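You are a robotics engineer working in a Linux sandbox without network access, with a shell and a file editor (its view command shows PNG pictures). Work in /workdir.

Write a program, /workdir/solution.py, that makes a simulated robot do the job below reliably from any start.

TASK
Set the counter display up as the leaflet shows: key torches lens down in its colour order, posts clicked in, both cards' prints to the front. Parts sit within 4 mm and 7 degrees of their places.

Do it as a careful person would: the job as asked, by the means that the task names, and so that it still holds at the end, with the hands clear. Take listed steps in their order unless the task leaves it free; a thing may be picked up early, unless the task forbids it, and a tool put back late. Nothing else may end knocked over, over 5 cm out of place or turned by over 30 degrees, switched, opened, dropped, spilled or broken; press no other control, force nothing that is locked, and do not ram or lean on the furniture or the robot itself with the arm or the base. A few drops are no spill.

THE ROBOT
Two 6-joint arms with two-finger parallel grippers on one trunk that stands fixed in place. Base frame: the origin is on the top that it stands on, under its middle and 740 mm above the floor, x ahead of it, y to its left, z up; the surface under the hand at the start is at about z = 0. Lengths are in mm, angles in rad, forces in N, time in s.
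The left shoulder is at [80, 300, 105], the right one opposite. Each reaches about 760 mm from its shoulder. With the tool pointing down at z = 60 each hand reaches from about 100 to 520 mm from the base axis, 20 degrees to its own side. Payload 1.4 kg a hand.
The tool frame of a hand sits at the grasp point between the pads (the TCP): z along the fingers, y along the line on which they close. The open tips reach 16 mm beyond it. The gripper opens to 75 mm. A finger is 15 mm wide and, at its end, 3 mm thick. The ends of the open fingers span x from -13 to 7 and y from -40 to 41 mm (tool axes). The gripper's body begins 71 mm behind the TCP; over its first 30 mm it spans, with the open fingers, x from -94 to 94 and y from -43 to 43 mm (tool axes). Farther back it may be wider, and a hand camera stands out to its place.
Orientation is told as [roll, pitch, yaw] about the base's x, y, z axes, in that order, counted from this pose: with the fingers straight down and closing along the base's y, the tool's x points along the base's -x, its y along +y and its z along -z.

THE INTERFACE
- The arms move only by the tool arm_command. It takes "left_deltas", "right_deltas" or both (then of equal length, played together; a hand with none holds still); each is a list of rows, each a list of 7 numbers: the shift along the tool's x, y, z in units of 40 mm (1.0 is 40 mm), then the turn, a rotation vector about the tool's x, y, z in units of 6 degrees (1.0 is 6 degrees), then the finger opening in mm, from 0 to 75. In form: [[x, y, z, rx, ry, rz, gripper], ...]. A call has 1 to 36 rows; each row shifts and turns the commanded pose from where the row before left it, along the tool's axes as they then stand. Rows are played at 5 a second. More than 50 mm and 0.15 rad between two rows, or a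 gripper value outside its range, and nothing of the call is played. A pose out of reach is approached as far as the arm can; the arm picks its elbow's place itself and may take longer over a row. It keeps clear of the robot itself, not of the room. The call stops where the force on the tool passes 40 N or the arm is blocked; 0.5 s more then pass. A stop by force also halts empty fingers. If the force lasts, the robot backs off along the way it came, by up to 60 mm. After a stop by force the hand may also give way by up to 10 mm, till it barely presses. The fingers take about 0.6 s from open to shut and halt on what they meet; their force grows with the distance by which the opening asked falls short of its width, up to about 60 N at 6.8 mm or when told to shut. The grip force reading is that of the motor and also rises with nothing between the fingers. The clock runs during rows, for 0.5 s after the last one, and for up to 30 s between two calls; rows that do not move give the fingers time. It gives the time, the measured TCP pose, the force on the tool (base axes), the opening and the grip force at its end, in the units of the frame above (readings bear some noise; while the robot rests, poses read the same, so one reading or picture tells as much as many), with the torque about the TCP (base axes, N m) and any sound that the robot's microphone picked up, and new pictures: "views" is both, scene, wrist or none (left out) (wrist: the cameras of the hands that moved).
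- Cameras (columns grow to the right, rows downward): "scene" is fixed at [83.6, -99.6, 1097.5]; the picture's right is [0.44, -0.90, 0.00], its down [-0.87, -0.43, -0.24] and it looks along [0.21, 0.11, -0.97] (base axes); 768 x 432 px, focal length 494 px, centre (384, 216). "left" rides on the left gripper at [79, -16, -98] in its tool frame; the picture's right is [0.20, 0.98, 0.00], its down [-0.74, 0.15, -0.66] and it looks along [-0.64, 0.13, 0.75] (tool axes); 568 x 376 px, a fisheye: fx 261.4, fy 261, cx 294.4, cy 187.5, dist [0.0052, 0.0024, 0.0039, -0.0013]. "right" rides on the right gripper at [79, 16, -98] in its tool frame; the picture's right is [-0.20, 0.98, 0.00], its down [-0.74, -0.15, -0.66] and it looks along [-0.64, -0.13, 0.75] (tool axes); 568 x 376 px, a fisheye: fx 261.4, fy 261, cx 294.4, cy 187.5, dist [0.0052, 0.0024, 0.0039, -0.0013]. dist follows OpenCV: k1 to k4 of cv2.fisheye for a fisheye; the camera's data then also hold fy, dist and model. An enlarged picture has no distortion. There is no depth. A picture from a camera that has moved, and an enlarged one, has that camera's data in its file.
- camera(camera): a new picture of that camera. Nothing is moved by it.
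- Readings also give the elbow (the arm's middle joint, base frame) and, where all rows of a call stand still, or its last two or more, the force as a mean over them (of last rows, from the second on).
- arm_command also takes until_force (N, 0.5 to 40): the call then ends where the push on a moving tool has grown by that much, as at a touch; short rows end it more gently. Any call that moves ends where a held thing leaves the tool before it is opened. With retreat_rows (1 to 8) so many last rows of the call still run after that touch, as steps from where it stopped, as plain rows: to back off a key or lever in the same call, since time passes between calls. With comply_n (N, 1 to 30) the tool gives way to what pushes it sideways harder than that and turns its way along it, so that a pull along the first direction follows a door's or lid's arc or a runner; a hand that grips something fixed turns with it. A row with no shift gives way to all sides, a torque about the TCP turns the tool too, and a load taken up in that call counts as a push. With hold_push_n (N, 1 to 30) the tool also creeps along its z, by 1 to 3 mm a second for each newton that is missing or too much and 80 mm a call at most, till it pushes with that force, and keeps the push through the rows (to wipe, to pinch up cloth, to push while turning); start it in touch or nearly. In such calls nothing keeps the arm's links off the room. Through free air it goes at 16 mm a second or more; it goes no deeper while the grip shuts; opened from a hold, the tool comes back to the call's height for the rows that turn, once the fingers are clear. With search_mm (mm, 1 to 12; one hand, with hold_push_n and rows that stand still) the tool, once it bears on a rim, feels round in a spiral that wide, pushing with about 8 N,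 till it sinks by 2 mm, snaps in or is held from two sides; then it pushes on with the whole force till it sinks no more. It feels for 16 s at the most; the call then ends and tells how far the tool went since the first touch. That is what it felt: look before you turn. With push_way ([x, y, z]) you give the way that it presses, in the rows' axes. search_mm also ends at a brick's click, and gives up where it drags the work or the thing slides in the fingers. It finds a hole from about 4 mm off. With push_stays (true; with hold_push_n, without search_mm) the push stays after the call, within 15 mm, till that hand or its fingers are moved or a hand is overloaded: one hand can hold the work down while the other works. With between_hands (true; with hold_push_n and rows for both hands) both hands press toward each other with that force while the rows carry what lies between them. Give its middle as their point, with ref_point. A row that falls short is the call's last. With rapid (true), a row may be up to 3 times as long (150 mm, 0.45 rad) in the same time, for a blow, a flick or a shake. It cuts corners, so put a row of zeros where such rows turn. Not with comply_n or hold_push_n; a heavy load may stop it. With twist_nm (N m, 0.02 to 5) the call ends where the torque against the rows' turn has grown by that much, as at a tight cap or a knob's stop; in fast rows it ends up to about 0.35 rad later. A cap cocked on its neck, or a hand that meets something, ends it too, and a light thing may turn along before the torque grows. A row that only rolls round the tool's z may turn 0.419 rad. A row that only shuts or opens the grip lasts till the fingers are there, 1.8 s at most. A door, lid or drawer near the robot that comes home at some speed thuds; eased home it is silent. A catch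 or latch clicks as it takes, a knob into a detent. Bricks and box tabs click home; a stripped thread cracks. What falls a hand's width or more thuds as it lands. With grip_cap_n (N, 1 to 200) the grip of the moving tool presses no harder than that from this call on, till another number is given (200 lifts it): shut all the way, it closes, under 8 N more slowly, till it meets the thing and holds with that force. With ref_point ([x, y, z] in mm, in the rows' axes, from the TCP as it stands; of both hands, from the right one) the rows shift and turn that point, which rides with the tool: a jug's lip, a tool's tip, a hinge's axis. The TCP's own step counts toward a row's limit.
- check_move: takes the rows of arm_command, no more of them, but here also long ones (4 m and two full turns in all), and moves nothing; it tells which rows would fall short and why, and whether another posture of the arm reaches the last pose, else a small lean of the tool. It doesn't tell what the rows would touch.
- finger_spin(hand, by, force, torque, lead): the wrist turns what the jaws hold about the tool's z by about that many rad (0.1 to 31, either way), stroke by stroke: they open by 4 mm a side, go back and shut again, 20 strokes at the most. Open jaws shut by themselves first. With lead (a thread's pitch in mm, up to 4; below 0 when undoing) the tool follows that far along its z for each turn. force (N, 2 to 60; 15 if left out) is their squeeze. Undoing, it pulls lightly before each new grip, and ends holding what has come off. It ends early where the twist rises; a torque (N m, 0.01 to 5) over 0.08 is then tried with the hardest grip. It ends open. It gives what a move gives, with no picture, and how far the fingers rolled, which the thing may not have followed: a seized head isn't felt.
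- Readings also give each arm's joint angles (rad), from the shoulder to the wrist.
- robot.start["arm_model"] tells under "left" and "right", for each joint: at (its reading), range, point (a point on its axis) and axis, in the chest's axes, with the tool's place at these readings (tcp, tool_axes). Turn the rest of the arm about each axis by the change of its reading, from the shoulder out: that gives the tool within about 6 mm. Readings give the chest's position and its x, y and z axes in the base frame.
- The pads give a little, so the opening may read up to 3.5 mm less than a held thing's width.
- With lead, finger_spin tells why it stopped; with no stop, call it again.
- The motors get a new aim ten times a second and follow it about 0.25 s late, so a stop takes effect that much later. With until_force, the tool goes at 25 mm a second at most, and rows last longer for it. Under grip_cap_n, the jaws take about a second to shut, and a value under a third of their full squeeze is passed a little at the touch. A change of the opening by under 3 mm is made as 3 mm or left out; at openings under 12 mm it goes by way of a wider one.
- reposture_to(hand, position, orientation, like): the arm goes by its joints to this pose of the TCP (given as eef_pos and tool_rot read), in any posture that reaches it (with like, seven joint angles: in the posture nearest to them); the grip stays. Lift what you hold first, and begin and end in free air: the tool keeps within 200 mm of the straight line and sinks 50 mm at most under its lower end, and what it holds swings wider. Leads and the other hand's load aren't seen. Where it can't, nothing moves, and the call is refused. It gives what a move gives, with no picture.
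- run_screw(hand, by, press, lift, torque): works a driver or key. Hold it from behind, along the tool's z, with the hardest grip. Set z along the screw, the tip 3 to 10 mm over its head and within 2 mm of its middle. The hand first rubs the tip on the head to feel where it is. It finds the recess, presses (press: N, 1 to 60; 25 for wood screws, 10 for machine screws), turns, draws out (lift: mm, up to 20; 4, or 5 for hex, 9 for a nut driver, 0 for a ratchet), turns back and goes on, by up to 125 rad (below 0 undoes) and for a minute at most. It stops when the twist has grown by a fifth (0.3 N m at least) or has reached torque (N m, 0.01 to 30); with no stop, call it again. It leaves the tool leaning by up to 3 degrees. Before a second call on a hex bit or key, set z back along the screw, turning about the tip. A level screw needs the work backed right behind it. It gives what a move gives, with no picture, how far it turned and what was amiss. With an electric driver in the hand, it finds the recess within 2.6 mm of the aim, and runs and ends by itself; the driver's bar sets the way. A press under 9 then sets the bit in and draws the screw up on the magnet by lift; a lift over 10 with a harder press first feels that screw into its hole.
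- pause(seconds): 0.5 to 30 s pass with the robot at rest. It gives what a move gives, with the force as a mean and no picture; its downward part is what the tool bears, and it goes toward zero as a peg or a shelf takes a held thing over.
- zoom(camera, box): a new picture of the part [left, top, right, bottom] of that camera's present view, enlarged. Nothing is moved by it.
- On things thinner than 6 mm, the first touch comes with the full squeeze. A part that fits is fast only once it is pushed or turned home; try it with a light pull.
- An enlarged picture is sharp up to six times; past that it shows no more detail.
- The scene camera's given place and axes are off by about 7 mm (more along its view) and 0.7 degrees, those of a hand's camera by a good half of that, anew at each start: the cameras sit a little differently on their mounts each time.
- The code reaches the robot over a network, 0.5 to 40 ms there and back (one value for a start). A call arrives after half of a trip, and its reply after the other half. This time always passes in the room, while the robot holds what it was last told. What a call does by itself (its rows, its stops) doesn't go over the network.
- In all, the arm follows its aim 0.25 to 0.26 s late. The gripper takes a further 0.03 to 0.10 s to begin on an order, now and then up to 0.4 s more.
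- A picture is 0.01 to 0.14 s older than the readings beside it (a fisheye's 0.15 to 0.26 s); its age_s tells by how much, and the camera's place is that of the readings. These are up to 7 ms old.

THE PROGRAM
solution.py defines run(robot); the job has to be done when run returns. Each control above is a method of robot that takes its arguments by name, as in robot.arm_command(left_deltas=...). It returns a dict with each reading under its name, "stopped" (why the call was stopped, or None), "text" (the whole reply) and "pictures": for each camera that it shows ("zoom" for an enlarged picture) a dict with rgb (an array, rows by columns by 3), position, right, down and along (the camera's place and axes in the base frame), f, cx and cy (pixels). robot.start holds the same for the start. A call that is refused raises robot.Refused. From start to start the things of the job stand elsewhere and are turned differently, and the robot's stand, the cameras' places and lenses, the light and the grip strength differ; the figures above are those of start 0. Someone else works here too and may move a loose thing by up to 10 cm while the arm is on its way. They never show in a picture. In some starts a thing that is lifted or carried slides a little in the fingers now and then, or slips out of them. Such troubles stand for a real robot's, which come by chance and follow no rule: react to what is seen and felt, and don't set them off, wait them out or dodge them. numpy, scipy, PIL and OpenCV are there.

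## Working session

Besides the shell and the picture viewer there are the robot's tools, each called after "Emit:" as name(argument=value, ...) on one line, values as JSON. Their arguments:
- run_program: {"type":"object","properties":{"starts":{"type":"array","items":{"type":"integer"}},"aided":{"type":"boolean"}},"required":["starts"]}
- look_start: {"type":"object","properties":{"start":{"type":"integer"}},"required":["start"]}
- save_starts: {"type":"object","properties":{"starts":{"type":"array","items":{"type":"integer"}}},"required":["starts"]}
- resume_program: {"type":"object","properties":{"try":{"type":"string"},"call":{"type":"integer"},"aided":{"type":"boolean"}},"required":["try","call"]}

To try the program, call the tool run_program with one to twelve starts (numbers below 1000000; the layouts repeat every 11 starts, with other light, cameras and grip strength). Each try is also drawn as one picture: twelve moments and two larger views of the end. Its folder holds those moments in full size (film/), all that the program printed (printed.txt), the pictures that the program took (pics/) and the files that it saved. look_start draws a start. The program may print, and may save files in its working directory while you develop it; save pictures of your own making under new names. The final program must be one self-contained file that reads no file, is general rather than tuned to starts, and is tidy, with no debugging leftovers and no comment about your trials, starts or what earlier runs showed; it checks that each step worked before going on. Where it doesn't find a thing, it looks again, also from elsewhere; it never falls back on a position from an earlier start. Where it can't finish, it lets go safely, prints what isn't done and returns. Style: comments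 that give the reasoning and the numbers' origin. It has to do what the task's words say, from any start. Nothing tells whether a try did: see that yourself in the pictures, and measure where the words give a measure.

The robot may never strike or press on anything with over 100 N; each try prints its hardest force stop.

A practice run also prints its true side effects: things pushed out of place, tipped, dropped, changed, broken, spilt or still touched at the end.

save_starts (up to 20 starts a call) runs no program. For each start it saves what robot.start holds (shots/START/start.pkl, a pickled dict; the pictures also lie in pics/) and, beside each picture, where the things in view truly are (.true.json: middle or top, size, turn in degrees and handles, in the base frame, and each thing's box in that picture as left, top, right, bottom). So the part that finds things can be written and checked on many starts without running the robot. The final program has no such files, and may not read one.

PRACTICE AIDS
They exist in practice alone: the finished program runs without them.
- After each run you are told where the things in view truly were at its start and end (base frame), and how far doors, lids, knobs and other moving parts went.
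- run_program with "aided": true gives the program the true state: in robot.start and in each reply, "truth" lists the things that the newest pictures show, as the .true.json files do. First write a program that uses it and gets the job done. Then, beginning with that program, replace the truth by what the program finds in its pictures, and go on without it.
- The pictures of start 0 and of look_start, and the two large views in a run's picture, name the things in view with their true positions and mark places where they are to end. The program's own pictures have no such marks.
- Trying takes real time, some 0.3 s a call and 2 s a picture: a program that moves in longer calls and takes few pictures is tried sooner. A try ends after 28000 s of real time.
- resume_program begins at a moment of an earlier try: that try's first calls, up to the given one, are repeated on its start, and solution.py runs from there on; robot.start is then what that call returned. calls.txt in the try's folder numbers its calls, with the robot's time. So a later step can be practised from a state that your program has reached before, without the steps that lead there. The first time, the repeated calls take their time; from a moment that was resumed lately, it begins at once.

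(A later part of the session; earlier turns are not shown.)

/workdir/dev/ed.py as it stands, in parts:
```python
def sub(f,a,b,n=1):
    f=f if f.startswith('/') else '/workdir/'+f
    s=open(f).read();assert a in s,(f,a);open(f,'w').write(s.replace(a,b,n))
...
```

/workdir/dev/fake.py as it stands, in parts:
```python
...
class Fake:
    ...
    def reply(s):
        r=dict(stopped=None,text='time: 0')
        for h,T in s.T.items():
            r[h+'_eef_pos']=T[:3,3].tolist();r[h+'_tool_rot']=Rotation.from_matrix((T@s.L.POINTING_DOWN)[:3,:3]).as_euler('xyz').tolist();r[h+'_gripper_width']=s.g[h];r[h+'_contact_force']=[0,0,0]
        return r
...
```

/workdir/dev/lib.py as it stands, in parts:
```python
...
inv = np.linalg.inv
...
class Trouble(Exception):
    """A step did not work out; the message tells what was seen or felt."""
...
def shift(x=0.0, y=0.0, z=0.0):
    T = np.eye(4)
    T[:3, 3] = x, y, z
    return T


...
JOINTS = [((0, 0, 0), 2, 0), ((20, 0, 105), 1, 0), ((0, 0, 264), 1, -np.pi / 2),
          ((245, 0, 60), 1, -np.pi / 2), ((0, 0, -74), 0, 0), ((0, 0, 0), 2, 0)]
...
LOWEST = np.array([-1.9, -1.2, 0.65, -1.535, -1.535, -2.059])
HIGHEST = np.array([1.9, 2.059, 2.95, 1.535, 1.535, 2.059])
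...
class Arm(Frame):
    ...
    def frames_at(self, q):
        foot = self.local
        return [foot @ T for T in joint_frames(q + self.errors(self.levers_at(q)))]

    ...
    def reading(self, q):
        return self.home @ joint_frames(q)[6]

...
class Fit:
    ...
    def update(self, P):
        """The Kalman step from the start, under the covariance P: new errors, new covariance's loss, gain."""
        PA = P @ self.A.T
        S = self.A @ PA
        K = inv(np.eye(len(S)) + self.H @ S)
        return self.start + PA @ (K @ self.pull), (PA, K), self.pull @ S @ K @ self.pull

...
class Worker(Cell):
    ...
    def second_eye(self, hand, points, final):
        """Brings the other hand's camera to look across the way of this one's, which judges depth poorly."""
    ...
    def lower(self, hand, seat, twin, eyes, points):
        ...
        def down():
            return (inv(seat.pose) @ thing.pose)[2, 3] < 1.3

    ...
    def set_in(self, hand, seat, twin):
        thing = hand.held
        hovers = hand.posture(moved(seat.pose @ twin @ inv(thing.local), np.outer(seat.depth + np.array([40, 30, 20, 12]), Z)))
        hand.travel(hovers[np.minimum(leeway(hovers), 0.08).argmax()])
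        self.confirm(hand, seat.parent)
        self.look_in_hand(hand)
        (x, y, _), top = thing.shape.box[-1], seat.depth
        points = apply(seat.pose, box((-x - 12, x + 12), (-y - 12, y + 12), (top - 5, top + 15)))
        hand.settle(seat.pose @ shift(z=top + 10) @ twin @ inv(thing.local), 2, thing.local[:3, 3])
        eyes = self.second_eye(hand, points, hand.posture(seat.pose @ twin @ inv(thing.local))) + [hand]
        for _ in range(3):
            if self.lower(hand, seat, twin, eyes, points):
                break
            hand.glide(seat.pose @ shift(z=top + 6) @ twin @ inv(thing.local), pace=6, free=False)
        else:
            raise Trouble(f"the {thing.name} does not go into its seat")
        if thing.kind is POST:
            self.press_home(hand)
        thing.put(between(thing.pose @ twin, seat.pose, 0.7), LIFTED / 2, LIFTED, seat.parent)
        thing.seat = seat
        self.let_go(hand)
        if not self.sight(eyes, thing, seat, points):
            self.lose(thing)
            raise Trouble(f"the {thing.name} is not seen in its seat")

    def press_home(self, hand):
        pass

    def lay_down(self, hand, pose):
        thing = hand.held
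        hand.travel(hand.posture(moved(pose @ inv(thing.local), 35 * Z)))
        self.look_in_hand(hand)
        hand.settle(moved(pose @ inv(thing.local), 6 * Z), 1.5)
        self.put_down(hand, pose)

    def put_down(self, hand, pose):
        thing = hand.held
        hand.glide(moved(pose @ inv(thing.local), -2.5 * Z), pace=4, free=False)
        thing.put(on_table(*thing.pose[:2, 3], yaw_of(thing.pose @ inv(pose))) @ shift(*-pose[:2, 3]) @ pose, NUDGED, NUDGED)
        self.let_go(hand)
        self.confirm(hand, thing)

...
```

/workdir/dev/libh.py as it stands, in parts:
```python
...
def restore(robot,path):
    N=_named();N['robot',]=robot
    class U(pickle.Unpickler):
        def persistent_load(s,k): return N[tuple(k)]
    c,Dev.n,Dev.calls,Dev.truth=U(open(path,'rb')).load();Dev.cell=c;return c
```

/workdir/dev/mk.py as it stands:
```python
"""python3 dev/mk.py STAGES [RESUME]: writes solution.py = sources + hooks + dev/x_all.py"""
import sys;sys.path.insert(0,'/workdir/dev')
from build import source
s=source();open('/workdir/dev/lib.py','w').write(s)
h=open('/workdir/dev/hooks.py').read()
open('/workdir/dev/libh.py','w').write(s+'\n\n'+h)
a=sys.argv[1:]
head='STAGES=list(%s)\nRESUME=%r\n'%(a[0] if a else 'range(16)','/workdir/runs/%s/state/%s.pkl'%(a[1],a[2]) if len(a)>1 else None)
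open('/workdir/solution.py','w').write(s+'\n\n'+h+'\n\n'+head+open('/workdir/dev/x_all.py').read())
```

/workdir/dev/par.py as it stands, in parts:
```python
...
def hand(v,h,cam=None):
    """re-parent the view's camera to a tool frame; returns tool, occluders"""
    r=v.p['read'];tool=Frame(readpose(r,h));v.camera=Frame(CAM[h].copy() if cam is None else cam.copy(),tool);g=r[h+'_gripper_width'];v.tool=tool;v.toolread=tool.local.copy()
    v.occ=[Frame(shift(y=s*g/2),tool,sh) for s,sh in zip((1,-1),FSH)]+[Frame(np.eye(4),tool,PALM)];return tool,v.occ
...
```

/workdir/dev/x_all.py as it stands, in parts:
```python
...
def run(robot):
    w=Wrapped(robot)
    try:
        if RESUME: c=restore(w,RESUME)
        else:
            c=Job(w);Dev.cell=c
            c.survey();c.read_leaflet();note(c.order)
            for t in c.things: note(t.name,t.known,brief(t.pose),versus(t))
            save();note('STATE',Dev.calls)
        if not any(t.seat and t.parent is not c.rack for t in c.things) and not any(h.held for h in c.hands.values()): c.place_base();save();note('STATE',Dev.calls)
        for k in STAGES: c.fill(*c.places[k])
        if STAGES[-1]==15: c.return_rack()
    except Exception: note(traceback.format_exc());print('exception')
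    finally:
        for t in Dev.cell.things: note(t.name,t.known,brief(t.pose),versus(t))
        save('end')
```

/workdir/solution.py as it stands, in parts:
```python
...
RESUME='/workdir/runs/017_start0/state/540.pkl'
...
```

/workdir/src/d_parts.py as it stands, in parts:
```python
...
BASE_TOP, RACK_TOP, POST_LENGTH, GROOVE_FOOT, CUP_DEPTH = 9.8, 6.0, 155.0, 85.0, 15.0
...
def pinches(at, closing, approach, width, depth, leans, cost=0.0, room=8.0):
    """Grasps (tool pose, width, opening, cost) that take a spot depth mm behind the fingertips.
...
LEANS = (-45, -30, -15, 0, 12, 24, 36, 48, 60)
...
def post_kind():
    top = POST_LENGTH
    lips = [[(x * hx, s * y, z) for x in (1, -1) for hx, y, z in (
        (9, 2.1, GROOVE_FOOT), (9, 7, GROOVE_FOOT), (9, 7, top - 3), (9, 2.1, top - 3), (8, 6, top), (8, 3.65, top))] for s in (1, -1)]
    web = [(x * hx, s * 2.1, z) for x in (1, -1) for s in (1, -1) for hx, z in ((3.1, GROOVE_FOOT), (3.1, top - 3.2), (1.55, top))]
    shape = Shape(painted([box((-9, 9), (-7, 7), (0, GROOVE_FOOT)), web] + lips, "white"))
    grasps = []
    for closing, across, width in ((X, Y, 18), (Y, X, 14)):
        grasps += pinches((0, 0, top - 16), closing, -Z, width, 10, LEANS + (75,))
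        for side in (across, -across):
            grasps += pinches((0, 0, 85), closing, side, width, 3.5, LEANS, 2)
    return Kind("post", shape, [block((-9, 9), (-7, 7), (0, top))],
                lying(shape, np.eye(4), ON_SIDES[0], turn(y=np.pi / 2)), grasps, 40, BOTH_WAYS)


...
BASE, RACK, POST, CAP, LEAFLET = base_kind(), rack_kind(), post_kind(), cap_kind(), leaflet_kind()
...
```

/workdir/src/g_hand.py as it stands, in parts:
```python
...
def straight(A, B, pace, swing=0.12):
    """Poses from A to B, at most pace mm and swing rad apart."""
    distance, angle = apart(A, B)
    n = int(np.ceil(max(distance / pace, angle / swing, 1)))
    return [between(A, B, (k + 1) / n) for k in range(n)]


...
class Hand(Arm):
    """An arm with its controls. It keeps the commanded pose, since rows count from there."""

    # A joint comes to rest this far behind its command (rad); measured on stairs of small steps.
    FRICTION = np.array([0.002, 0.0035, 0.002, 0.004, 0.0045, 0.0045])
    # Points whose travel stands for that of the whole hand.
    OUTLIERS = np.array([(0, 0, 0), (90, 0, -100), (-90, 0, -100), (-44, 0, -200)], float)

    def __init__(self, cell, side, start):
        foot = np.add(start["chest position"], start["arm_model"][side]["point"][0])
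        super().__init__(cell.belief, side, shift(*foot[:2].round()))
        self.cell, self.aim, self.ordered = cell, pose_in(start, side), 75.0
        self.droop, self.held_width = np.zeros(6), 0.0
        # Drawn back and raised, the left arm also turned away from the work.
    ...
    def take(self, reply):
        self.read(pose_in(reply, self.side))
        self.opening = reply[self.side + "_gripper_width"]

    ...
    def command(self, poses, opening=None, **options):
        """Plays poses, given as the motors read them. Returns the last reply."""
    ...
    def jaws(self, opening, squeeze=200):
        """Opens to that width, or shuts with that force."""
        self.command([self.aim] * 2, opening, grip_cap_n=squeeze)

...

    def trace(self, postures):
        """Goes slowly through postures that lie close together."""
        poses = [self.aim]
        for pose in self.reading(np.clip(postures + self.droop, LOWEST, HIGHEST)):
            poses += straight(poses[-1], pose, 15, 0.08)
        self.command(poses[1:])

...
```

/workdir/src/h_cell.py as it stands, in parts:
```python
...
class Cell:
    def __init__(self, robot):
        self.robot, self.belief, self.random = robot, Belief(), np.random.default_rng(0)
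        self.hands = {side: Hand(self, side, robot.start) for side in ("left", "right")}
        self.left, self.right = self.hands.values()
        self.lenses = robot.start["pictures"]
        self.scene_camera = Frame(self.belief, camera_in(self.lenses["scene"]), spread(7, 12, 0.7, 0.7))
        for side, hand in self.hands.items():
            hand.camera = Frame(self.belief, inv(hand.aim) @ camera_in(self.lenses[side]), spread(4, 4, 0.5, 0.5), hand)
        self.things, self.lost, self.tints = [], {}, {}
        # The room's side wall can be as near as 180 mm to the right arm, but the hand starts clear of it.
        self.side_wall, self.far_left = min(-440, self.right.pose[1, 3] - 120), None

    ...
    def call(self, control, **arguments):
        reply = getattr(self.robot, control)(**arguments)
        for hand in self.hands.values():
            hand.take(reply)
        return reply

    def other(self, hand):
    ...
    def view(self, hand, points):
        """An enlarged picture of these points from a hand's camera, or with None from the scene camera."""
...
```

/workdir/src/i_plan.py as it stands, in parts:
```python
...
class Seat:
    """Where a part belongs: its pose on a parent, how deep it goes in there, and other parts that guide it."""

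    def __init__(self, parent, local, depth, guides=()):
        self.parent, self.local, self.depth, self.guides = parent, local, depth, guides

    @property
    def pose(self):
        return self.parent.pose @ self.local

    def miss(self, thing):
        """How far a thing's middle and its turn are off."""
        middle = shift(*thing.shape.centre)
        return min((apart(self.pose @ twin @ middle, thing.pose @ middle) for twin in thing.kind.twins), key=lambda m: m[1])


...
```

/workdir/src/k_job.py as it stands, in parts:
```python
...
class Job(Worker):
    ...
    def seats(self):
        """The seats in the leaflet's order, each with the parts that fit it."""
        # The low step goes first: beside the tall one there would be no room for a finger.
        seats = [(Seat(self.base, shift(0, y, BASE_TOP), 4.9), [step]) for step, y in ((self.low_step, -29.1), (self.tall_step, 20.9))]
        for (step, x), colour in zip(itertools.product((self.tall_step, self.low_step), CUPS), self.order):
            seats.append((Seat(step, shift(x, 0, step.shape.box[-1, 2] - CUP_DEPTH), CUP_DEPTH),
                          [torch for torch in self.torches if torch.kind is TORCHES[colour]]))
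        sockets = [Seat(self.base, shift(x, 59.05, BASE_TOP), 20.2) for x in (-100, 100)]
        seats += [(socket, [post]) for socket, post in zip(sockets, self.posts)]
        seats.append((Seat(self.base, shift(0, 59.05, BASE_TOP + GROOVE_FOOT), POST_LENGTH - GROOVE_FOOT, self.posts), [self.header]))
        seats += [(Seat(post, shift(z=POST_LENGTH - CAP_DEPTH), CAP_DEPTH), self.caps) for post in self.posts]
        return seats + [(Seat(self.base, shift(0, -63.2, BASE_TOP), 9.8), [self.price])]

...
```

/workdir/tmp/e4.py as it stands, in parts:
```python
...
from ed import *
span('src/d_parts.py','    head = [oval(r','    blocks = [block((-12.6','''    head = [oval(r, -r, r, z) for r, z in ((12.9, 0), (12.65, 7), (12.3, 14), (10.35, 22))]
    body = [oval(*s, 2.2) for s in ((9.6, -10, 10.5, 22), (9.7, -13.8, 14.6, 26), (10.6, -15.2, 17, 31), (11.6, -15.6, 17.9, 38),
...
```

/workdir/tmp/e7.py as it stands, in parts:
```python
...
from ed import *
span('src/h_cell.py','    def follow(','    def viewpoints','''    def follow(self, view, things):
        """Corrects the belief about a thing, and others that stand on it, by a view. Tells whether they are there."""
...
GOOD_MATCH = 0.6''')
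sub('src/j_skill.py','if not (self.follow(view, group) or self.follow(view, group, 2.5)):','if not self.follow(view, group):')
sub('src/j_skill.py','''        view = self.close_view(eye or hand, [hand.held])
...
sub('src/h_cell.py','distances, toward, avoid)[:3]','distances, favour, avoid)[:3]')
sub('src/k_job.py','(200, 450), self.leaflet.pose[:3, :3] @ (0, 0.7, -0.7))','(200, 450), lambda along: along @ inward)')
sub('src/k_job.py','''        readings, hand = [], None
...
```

```bash
cd /workdir && cut -c1-260 runs/018_start0/log.txt | head -75; grep -n "PLAN\|DONE\|TROUBLE\|lower False" runs/017_start0/log.txt | cut -c1-150 | head -40
```

```text
[184 c540 358s] PLAN post right set in cost 0.0 at (390 -267 36 | -2 0 -82) 
[184 c540 358s] > set_in right
[184 c540 358s] > park left
[185 c543 371s]   fit right post match 0.44 surprise 0 n 290 moved 0.1/0.1
[185 c543 371s]   fit right post match 0.96 surprise 1 n 278 moved 5.1/2.1
[185 c544 372s]     glide right (187 -76 183 | -180 25 -74) miss [-0.4  0.8  0.7] 0.2 F [0.8, 0.4, 1.9] open 17.4
[185 c544 372s] > second_eye right
[185 c545 376s] > lower right
[185 c546 377s]     glide right (187 -76 179 | -180 25 -74) miss [-0.2  0.2  0.8] 0.1 F [1.4, -0.6, 0.9] open 17.4
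[186 c547 378s]   fit left base match 0.87 surprise 1 n 154 moved 1.6/0.2
[186 c547 378s]   fit left post match 0.84 surprise 1 n 298 moved 1.0/0.2
[186 c547 378s]   fit left post match 0.97 surprise 1 n 290 moved 3.4/1.4
[187 c548 380s]   fit right base match 0.95 surprise 20 n 306 moved 3.4/0.6
[187 c548 380s]   fit right post match 0.95 surprise 0 n 226 moved 0.1/0.1
[187 c549 381s]     glide right (187 -76 175 | -180 25 -73) miss [ 0.   0.  -0.9] 0.3 F [0.7, 1.3, 0.4] open 17.4
[187 c550 382s]     glide right (187 -76 175 | -180 25 -73) miss [ 0.3 -0.3 -0.9] 0.3 F [-0.1, -0.4, -0.7] open 17.4
[187 c551 383s]     glide right (187 -76 175 | -180 25 -73) miss [ 0.5  0.1 -0.6] 0.2 F [0.5, 0.6, 0.2] open 17.4
[188 c552 384s]   fit left base match 0.90 surprise 0 n 194 moved 0.1/0.1
[188 c552 384s]   fit left post match 0.79 surprise 1 n 294 moved 0.4/0.1
[188 c552 384s]   fit left post match 0.97 surprise 0 n 291 moved 2.0/1.1
[189 c553 386s]   fit right base match 0.95 surprise 10 n 306 moved 1.8/0.3
[189 c553 386s]   fit right post match 0.95 surprise 0 n 449 moved 0.1/0.1
[189 c554 387s]     glide right (188 -76 174 | -180 25 -73) miss [-0.4 -0.1  0.5] 0.1 F [1.5, 1.7, 2.3] open 17.4
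[189 c555 388s]     glide right (188 -76 166 | -180 25 -73) miss [-0.3 -0.1 -0.1] 0.2 F [1.3, 0.7, -0.2] open 17.4
[189 c556 390s]     glide right (188 -76 150 | -180 25 -73) miss [-1.4 -0.   3.4] 0.4 F [2.7, 1.6, 5.1] open 17.4
[189 c557 391s]     glide right (188 -76 147 | -180 25 -73) miss [-1.7 -1.   6.3] 0.8 F [0.0, -0.3, 8.5] open 17.4
[189 c558 393s]     glide right (189 -76 147 | -180 25 -73) miss [-2.4 -1.5  6.1] 0.9 F [0.3, 0.8, 6.9] open 17.4
[189 c558 393s] < lower True
[189 c558 393s] STATE 558
[189 c559 395s] F 0 w [-0.7  -0.1   0.2  -0.03  0.03 -0.03] tau [ 0.11 -0.03  0.08  0.15  0.09 -0.07] dq [-0.65 -1.05  1.15 -0.52 -0.17  0.13] moved [-0.11  0.11  0.37] [-0.   -0.12  0.01] open 17.4 695.5
[189 c560 398s] F 4 w [-0.7  -1.4   2.6   0.01  0.    0.01] tau [-0.01 -0.68 -0.45  0.24  0.05 -0.04] dq [-0.53  0.63  2.06  1.6  -1.47  0.07] moved [-0.71 -0.68 -0.05] [-0.01 -0.23  0.02] open 17.4 696.9
[189 c561 400s] F 8 w [-0.1  -0.8   9.2  -0.01  0.09  0.01] tau [-0.1  -2.09 -2.51 -0.18  0.23 -0.04] dq [-0.66  1.99  3.23  3.84 -2.55  0.18] moved [-1.19 -0.79 -0.57] [-0.   -0.23  0.02] open 17.4 698.2
[189 c562 402s] F 12 w [-0.7  -0.4  11.5  -0.01  0.02  0.01] tau [ 0.07 -2.66 -3.22 -0.32  0.35 -0.03] dq [-0.3   3.06  4.81  5.5  -3.69 -0.07] moved [-0.83 -1.69 -0.71] [-0.1  -0.11  0.16] open 17.4 699.5
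[190 c563 403s]   fit left base match 0.83 surprise 0 n 153 moved 0.2/0.0
[190 c563 404s]   fit left base match 0.81 surprise 0 n 186 moved 0.5/0.1
[190 c563 404s] base (299 -98 -0 | -0 -0 17)
[190 c564 407s] F 16 w [-0.2  -0.4  16.   -0.02  0.06 -0.03] tau [-0.1  -3.62 -4.56 -0.54  0.4  -0.06] dq [-0.53  4.47  5.85  7.41 -4.73  0.12] moved [-1.79 -2.51 -1.58] [-0.18  0.06  0.2 ] open 17.4 701.6
[190 c565 410s] F 20 w [ 0.6   0.1  20.   -0.01  0.06  0.02] tau [-0.19 -4.48 -5.9  -0.9   0.46  0.02] dq [-0.53  5.64  6.8   9.47 -5.99 -0.05] moved [-2.88 -3.35 -3.22] [-0.53  0.19  0.29] open 17.4 702.9
[190 c566 412s] F 24 w [ 0.2   0.1  21.1   0.1   0.01 -0.01] tau [-0.14 -4.85 -6.23 -0.95  0.55  0.  ] dq [-0.87  5.98  8.13 11.19 -6.91  0.18] moved [-3.84 -3.62 -5.78] [-1.03  0.72  0.56] open 17.4 704.2
[191 c567 413s]   fit left base match 0.65 surprise 0 n 155 moved 0.1/0.0
[191 c567 414s]   fit left base match 0.67 surprise 0 n 151 moved 0.4/0.3
[191 c567 414s]   fit left base match 0.65 surprise 0 n 152 moved 0.5/0.3
[191 c567 414s] base (299 -98 -0 | -0 -0 17)
[191 c568 419s] F 28 w [-1.1  -1.1  22.5   0.11  0.06 -0.01] tau [ 0.   -5.21 -6.23 -0.54  0.71 -0.09] dq [-0.57  6.95  9.48 12.38 -7.93 -0.05] moved [-3.55 -4.23 -6.52] [-1.19  0.83  0.71] open 17.4 706.8
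[191 c569 421s]   >> arm_command None ['heard: snap']
[191 c569 421s] F 32 w [-0.4   0.4  26.    0.08  0.08  0.02] tau [ 0.04 -5.93 -7.55 -1.02  0.85 -0.03] dq [-0.89  7.6  10.82 14.56 -9.52 -0.08] moved [-4.   -2.66 -7.85] [-1.44  0.79  0.55] open 17.4 708.2
[191 c570 426s] after [-0.79  0.96 -1.15] [ 0.   -0.76 -0.08]
[191 c570 426s] > let_go right
[191 c571 427s]     glide right (186 -77 152 | -179 27 -73) miss [0.  0.2 0.4] 0.2 F [0.5, 1.8, 0.4] open 17.4
[191 c573 429s]     glide right (192 -98 196 | -179 27 -73) miss [-0.5 -1.  -1. ] 0.3 F [-0.5, -0.3, -2.8] open 26.4
[192 c574 430s]   fit left base match 0.90 surprise 0 n 186 moved 0.2/0.0
[192 c574 430s]   fit left post match 0.97 surprise 0 n 319 moved 0.6/0.2
[193 c575 431s]   fit right base match 0.94 surprise 0 n 290 moved 0.7/0.1
[193 c575 431s]   fit right post match 0.95 surprise 5 n 272 moved 0.3/0.3
[193 c575 431s] STATE 575
[193 c575 431s] DONE post miss 0.8 0.8 vs truth [-0.4 -0.7 -0.2] yaw 0.2 tilt 0
[193 c575 431s] leaflet True (549 116 0 | -0 -0 -89) 
[193 c575 431s] rack True (411 -366 -0 | 0 -0 -82) 
[193 c575 431s] base True (299 -98 -0 | -0 -0 17) vs truth [-1. -2. -0.] yaw 0.1 tilt 0
[193 c575 431s] tall step True (293 -78 11 | 0 -1 17) vs truth [-0.9 -1.9  0.1] yaw -179.9 tilt 0
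[193 c575 431s] low step True (308 -126 10 | 0 0 17) vs truth [-1.2 -3.  -0.6] yaw 180.0 tilt 0
[193 c575 431s] red torch True (316 -71 43 | 1 0 18) vs truth [-0.9 -1.8  0.4]
[193 c575 431s] yellow torch True (285 -133 18 | 1 1 17) vs truth [-1.  -3.  -0.4]
[193 c575 431s] green torch True (331 -119 18 | 1 -0 17) vs truth [-0.8 -2.5 -0.5]
[193 c575 431s] purple torch True (271 -85 43 | 0 -1 17) vs truth [-1.3 -1.9  0.3]
[193 c575 431s] red torch True (239 -146 19 | 1 0 17) vs truth [-46.9 -16.3   0.4]
[193 c575 431s] yellow torch True (362 -57 44 | 1 1 17) vs truth [-1.  -2.2  0.7]
[193 c575 431s] green torch True (224 -98 44 | 2 1 18) vs truth [-1.2 -2.   0.7]
[193 c575 431s] purple torch True (377 -105 19 | 1 1 17) vs truth [-0.9 -2.8 -0.2]
[193 c575 431s] cap True (477 -37 0 | 0 -0 157) vs truth [-2.  -2.6  0. ] yaw 179.8 tilt 0
[193 c575 431s] cap True (180 133 0 | 0 0 108) vs truth [-1.3 -1.   0. ] yaw 179.9 tilt 0
[193 c575 431s] post True (186 -70 10 | 1 -0 17) vs truth [-0.4 -0.7 -0.2] yaw 0.2 tilt 0
[193 c575 431s] post True (424 -465 6 | 0 0 -82) vs truth [ 238.3 -394.9   -4.5] yaw -99.4 tilt 0
[193 c575 431s] header card True (463 -359 6 | 0 -0 -82) vs truth [-3.3 -2.9  0. ] yaw -0.3 tilt 0
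[193 c575 431s] price card True (411 -366 6 | 0 -0 -82) vs truth [-3.9 -2.8 -0. ] yaw -0.4 tilt 0
1:[87 c224 2s] PLAN red torch left take cost 6.0 at (341 187 13 | 101 -75 66) (7 2 3 | 0 66 -165)
11:[90 c232 14s] PLAN red torch left hand over cost 4.1 at (339 187 43 | 103 -75 64) 
25:[94 c245 36s] PLAN red torch right set in cost 0.0 at (269 8 168 | -43 -42 90) 
62:[102 c271 76s] DONE red torch miss 0.6 1.1 vs truth [41.8 12.9  0.5]
63:[102 c271 78s] PLAN yellow torch left take cost 5.6 at (375 84 13 | 101 -75 96) (8 2 5 | 0 78 -165)
77:[105 c283 94s] PLAN yellow torch left hand over cost 5.0 at (375 84 39 | 104 -75 92) 
92:[109 c297 118s] PLAN yellow torch right set in cost 0.0 at (278 30 188 | -39 -67 84) 
127:[117 c321 158s] DONE yellow torch miss 0.7 1.3 vs truth [89.6 25.4  0.7]
128:[117 c321 159s] PLAN red torch left take cost 13.0 at (202 326 13 | 101 -75 88) (12 6 31 | -90 0 114)
138:[120 c329 169s] PLAN red torch left hand over cost 12.1 at (201 325 42 | 103 -73 86) 
152:[124 c342 192s] PLAN red torch right set in cost 1.3 at (302 2 155 | -10 -6 131) 
181:[130 c363 235s] < lower False
214:[136 c384 262s] DONE red torch miss 1.3 0.6 vs truth [ 11.7 -48.5 -23.6]
215:[136 c384 264s] PLAN yellow torch left take cost 5.6 at (153 37 13 | 101 -75 61) (8 2 5 | 0 78 -165)
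225:[139 c392 274s] PLAN yellow torch left hand over cost 4.8 at (152 40 41 | 103 -75 58) 
240:[143 c406 294s] PLAN yellow torch right set in cost 0.0 at (225 11 101 | -39 -42 75) 
275:[151 c429 330s] DONE yellow torch miss 0.6 0.7 vs truth [ 12.6 -49.1 -24.4]
276:[151 c429 330s] PLAN green torch left take cost 6.6 at (449 189 13 | 101 -75 99) (8 2 5 | 0 78 -165)
287:[154 c438 342s] PLAN green torch left hand over cost 5.5 at (447 189 38 | 105 -75 95) 
305:[158 c455 367s] PLAN green torch right set in cost 0.0 at (243 68 131 | 0 -59 55) 
340:[166 c479 407s] DONE green torch miss 0.7 0.7 vs truth [ 58.9 -35.2 -24.5]
341:[166 c479 407s] PLAN purple torch left take cost 6.3 at (361 293 13 | 101 -75 69) (7 2 3 | 0 66 -165)
351:[169 c487 418s] PLAN purple torch left hand over cost 4.2 at (359 293 43 | 104 -74 66) 
368:[173 c503 442s] PLAN purple torch right set in cost 0.0 at (229 24 110 | 7 -59 48) 
411:[181 c531 492s] DONE purple torch miss 1.1 0.9 vs truth [105.2 -22.2 -24.2]
412:[181 c531 492s] PLAN post right take cost 0.1 at (397 -267 6 | 0 0 -82) (0 -5 144 | 180 24 -90)
424:[184 c540 506s] PLAN post right set in cost 0.0 at (390 -267 36 | -2 0 -82) 
464:[191 c567 554s] DONE post miss 1.4 0.4 vs truth [-215.5  193.4    4.6] yaw 99.5 tilt 0
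465:[191 c567 554s] PLAN post right take cost 0.4 at (424 -464 6 | 0 0 -82) (-6 0 143 | 180 36 180)
479:[193 c576 566s] PLAN post right set in cost 0.0 at (422 -462 38 | -0 1 -88) 
510:[198 c599 607s] < lower False
547:[204 c621 642s] DONE post miss 1.5 0.1 vs truth [-24.1 252.6   4.8] yaw 99.1 tilt 0
```

View /workdir/runs/018_start0/film.png

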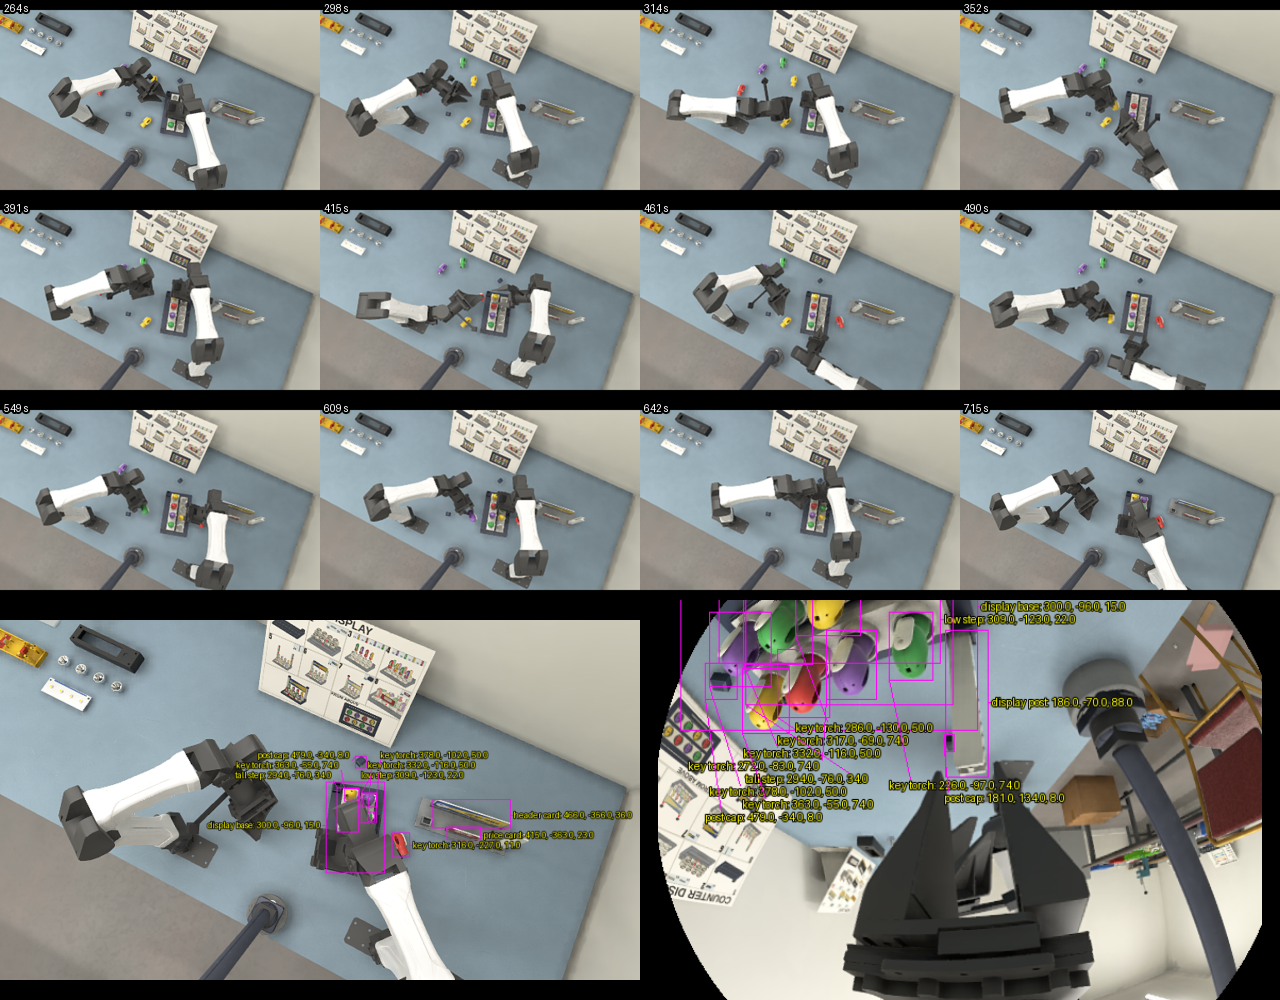

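```bash
cd /workdir && python3 - <<'E'
import sys;sys.path.insert(0,'dev')
from ed import *
sub('src/g_hand.py','''    # Points whose travel stands''','''    # The joints' springs (N m/rad), from the torques read while pressing.
    STIFFNESS = np.array([80, 80, 80, 10, 10, 10])
    # Points whose travel stands''')
sub('src/g_hand.py','''    def trace(self, postures):''','''    def press(self, posture, point, force):
        """Commands each joint just so far beyond a posture that the hand presses straight down at a point.
        A command that merely lay lower would also push sideways, enough to tip the display."""
        levers = [np.cross(T[:3, joint[1]], point - T[:3, 3])[2] / 1000 for T, joint in zip(self.frames_at(posture), JOINTS)]
        aim = self.reading(np.clip(posture + self.droop - force * np.array(levers) / self.STIFFNESS, LOWEST, HIGHEST))
        self.command(straight(self.aim, aim, 8) + [aim] * 2)

    def trace(self, postures):''')
sub('src/h_cell.py','''        for hand in self.hands.values():
            hand.take(reply)
''','''        for hand in self.hands.values():
            hand.take(reply)
        self.snapped |= any("heard" in line and ("snap" in line or "click" in line) for line in reply["text"].splitlines())
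''')
sub('src/h_cell.py','self.things, self.lost, self.tints = [], {}, {}','self.things, self.lost, self.tints, self.snapped = [], {}, {}, False')
sub('src/i_plan.py','''    """Where a part belongs: its pose on a parent, how deep it goes in there, and other parts that guide it."""

    def __init__(self, parent, local, depth, guides=()):
        self.parent, self.local, self.depth, self.guides = parent, local, depth, guides
''','''    """Where a part belongs: its pose on a parent, how deep it goes in there, other parts that guide it, and
    how high above its place a catch holds it till it is pressed."""

    catch = 0.0

    def __init__(self, parent, local, depth, guides=(), catch=0.0):
        self.parent, self.local, self.depth, self.guides, self.catch = parent, local, depth, guides, catch
''')
sub('src/k_job.py','Seat(self.base, shift(x, 59.05, BASE_TOP), 20.2)','Seat(self.base, shift(x, 59.05, BASE_TOP), 20.2, catch=2)')
sub('src/j_skill.py','[2, 3] < 1.3','[2, 3] < seat.catch + 1.3')
sub('src/j_skill.py','''        if thing.kind is POST:
            self.press_home(hand)
''','''        if seat.catch:
            self.press_home(hand)
''')
sub('src/j_skill.py','''        eyes = self.second_eye(hand, points, hand.posture(seat.pose @ twin @ inv(thing.local))) + [hand]
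''','''        eyes = self.second_eye(hand, points, hand.posture(seat.pose @ twin @ inv(thing.local))) + [hand]
        self.snapped = False
''')
sub('src/j_skill.py','''    def press_home(self, hand):
        pass
''','''    def press_home(self, hand):
        """Presses ever harder till the catch is heard. Friction takes a fifth, so the last try is just under 40 N."""
        posture, point = hand.q.copy(), hand.held.centre
        hand.jaws(0, 60)
        try:
            for force in (16, 24, 32, 40, 47):
                if not self.snapped:
                    hand.press(posture, point, force)
        except Trouble:
            if not self.snapped:
                raise
        finally:
            hand.press(posture, point, 2)
        if not self.snapped:
            raise Trouble(f"the {hand.held.name} does not click in")
''')
sub('src/d_parts.py','''        grasps += pinches((0, 0, top - 16), closing, -Z, width, 10, LEANS + (75,))
''','''        # From a lean of 36 degrees on, the post's foot is out of the camera's view.
        for leans, cost in ((LEANS[:6], 0), (LEANS[6:] + (75,), 1.5)):
            grasps += pinches((0, 0, top - 16), closing, -Z, width, 10, leans, cost)
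''')
sub('dev/x_all.py','if RESUME: c=restore(w,RESUME)','''if RESUME:
            c=restore(w,RESUME);c.snapped=False
            for (s,_),(n,_) in zip(c.places,c.seats()): s.__dict__.update(n.__dict__)''')
E
python3 dev/mk.py "range(10,16)" 017_start0 540
```

```text
(no output)
```

Emit:
resume_program(try="017_start0", call=540, aided=true)

```text
start 0: the program ran to its end; ended at 1374 s after 744 calls; force stops 0; side effects: cd top1 is still touched; picture: runs/019_start0/film.png
truly, at the start (base frame, mm): display base middle [355.0, -84.0, 15.0], turned 93.0 degrees; low step middle [602.0, -240.0, 12.0], turned 94.0 degrees; key torch middle [373.0, 182.0, 11.0], turned 66.0 degrees; key torch middle [186.0, 28.0, 11.0], turned 61.0 degrees; key torch middle [480.0, 201.0, 11.0], turned 98.0 degrees; key torch middle [259.0, 244.0, 11.0], turned 87.0 degrees; tall step middle [206.0, -347.0, 24.0], turned -81.0 degrees; key torch middle [262.0, 103.0, 11.0], turned 89.0 degrees; key torch middle [394.0, 289.0, 11.0], turned 69.0 degrees; key torch middle [233.0, 332.0, 11.0], turned 88.0 degrees; key torch middle [408.0, 95.0, 11.0], turned 95.0 degrees; post cap middle [479.0, -34.0, 8.0], turned -23.0 degrees; post cap middle [181.0, 134.0, 8.0], turned -72.0 degrees; header card middle [466.0, -356.0, 36.0], turned -82.0 degrees; price card middle [415.0, -363.0, 23.0], turned -82.0 degrees; display post middle [401.0, -264.0, 84.0], turned -82.0 degrees
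truly, at the end (base frame, mm): display base middle [300.0, -98.0, 15.0], turned 18.0 degrees; low step middle [310.0, -125.0, 22.0], turned -162.0 degrees; key torch middle [317.0, -71.0, 74.0], turned 17.0 degrees; key torch middle [287.0, -133.0, 50.0], turned -1.0 degrees; key torch middle [333.0, -118.0, 50.0], turned 19.0 degrees; key torch middle [272.0, -86.0, 74.0], turned 16.0 degrees; tall step middle [294.0, -78.0, 34.0], turned -162.0 degrees; key torch middle [226.0, -101.0, 74.0], turned 15.0 degrees; key torch middle [378.0, -103.0, 50.0], turned 19.0 degrees; key torch middle [316.0, -227.0, 11.0], turned 146.0 degrees; key torch middle [363.0, -56.0, 74.0], turned 17.0 degrees; post cap middle [479.0, -34.0, 8.0], turned -23.0 degrees; post cap middle [185.0, -71.0, 181.0], turned 18.0 degrees; header card middle [281.0, -43.0, 125.0], turned 18.0 degrees; price card middle [415.0, -363.0, 23.0], turned -82.0 degrees; display post middle [187.0, -73.0, 88.0], turned 18.0 degrees
the cap is not where it was; trying again
the cap does not go into its seat; trying again
the cap does not go into its seat; trying again
the cap does not go into its seat; trying again
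the cap does not go into its seat; trying again
the cap does not go into its seat; trying again
the cap does not go into its seat; trying again
the cap does not go into its seat; trying again
the cap does not go into its seat; trying again
the cap does not go into its seat; trying again
the cap does not go into its seat; trying again
exception
```

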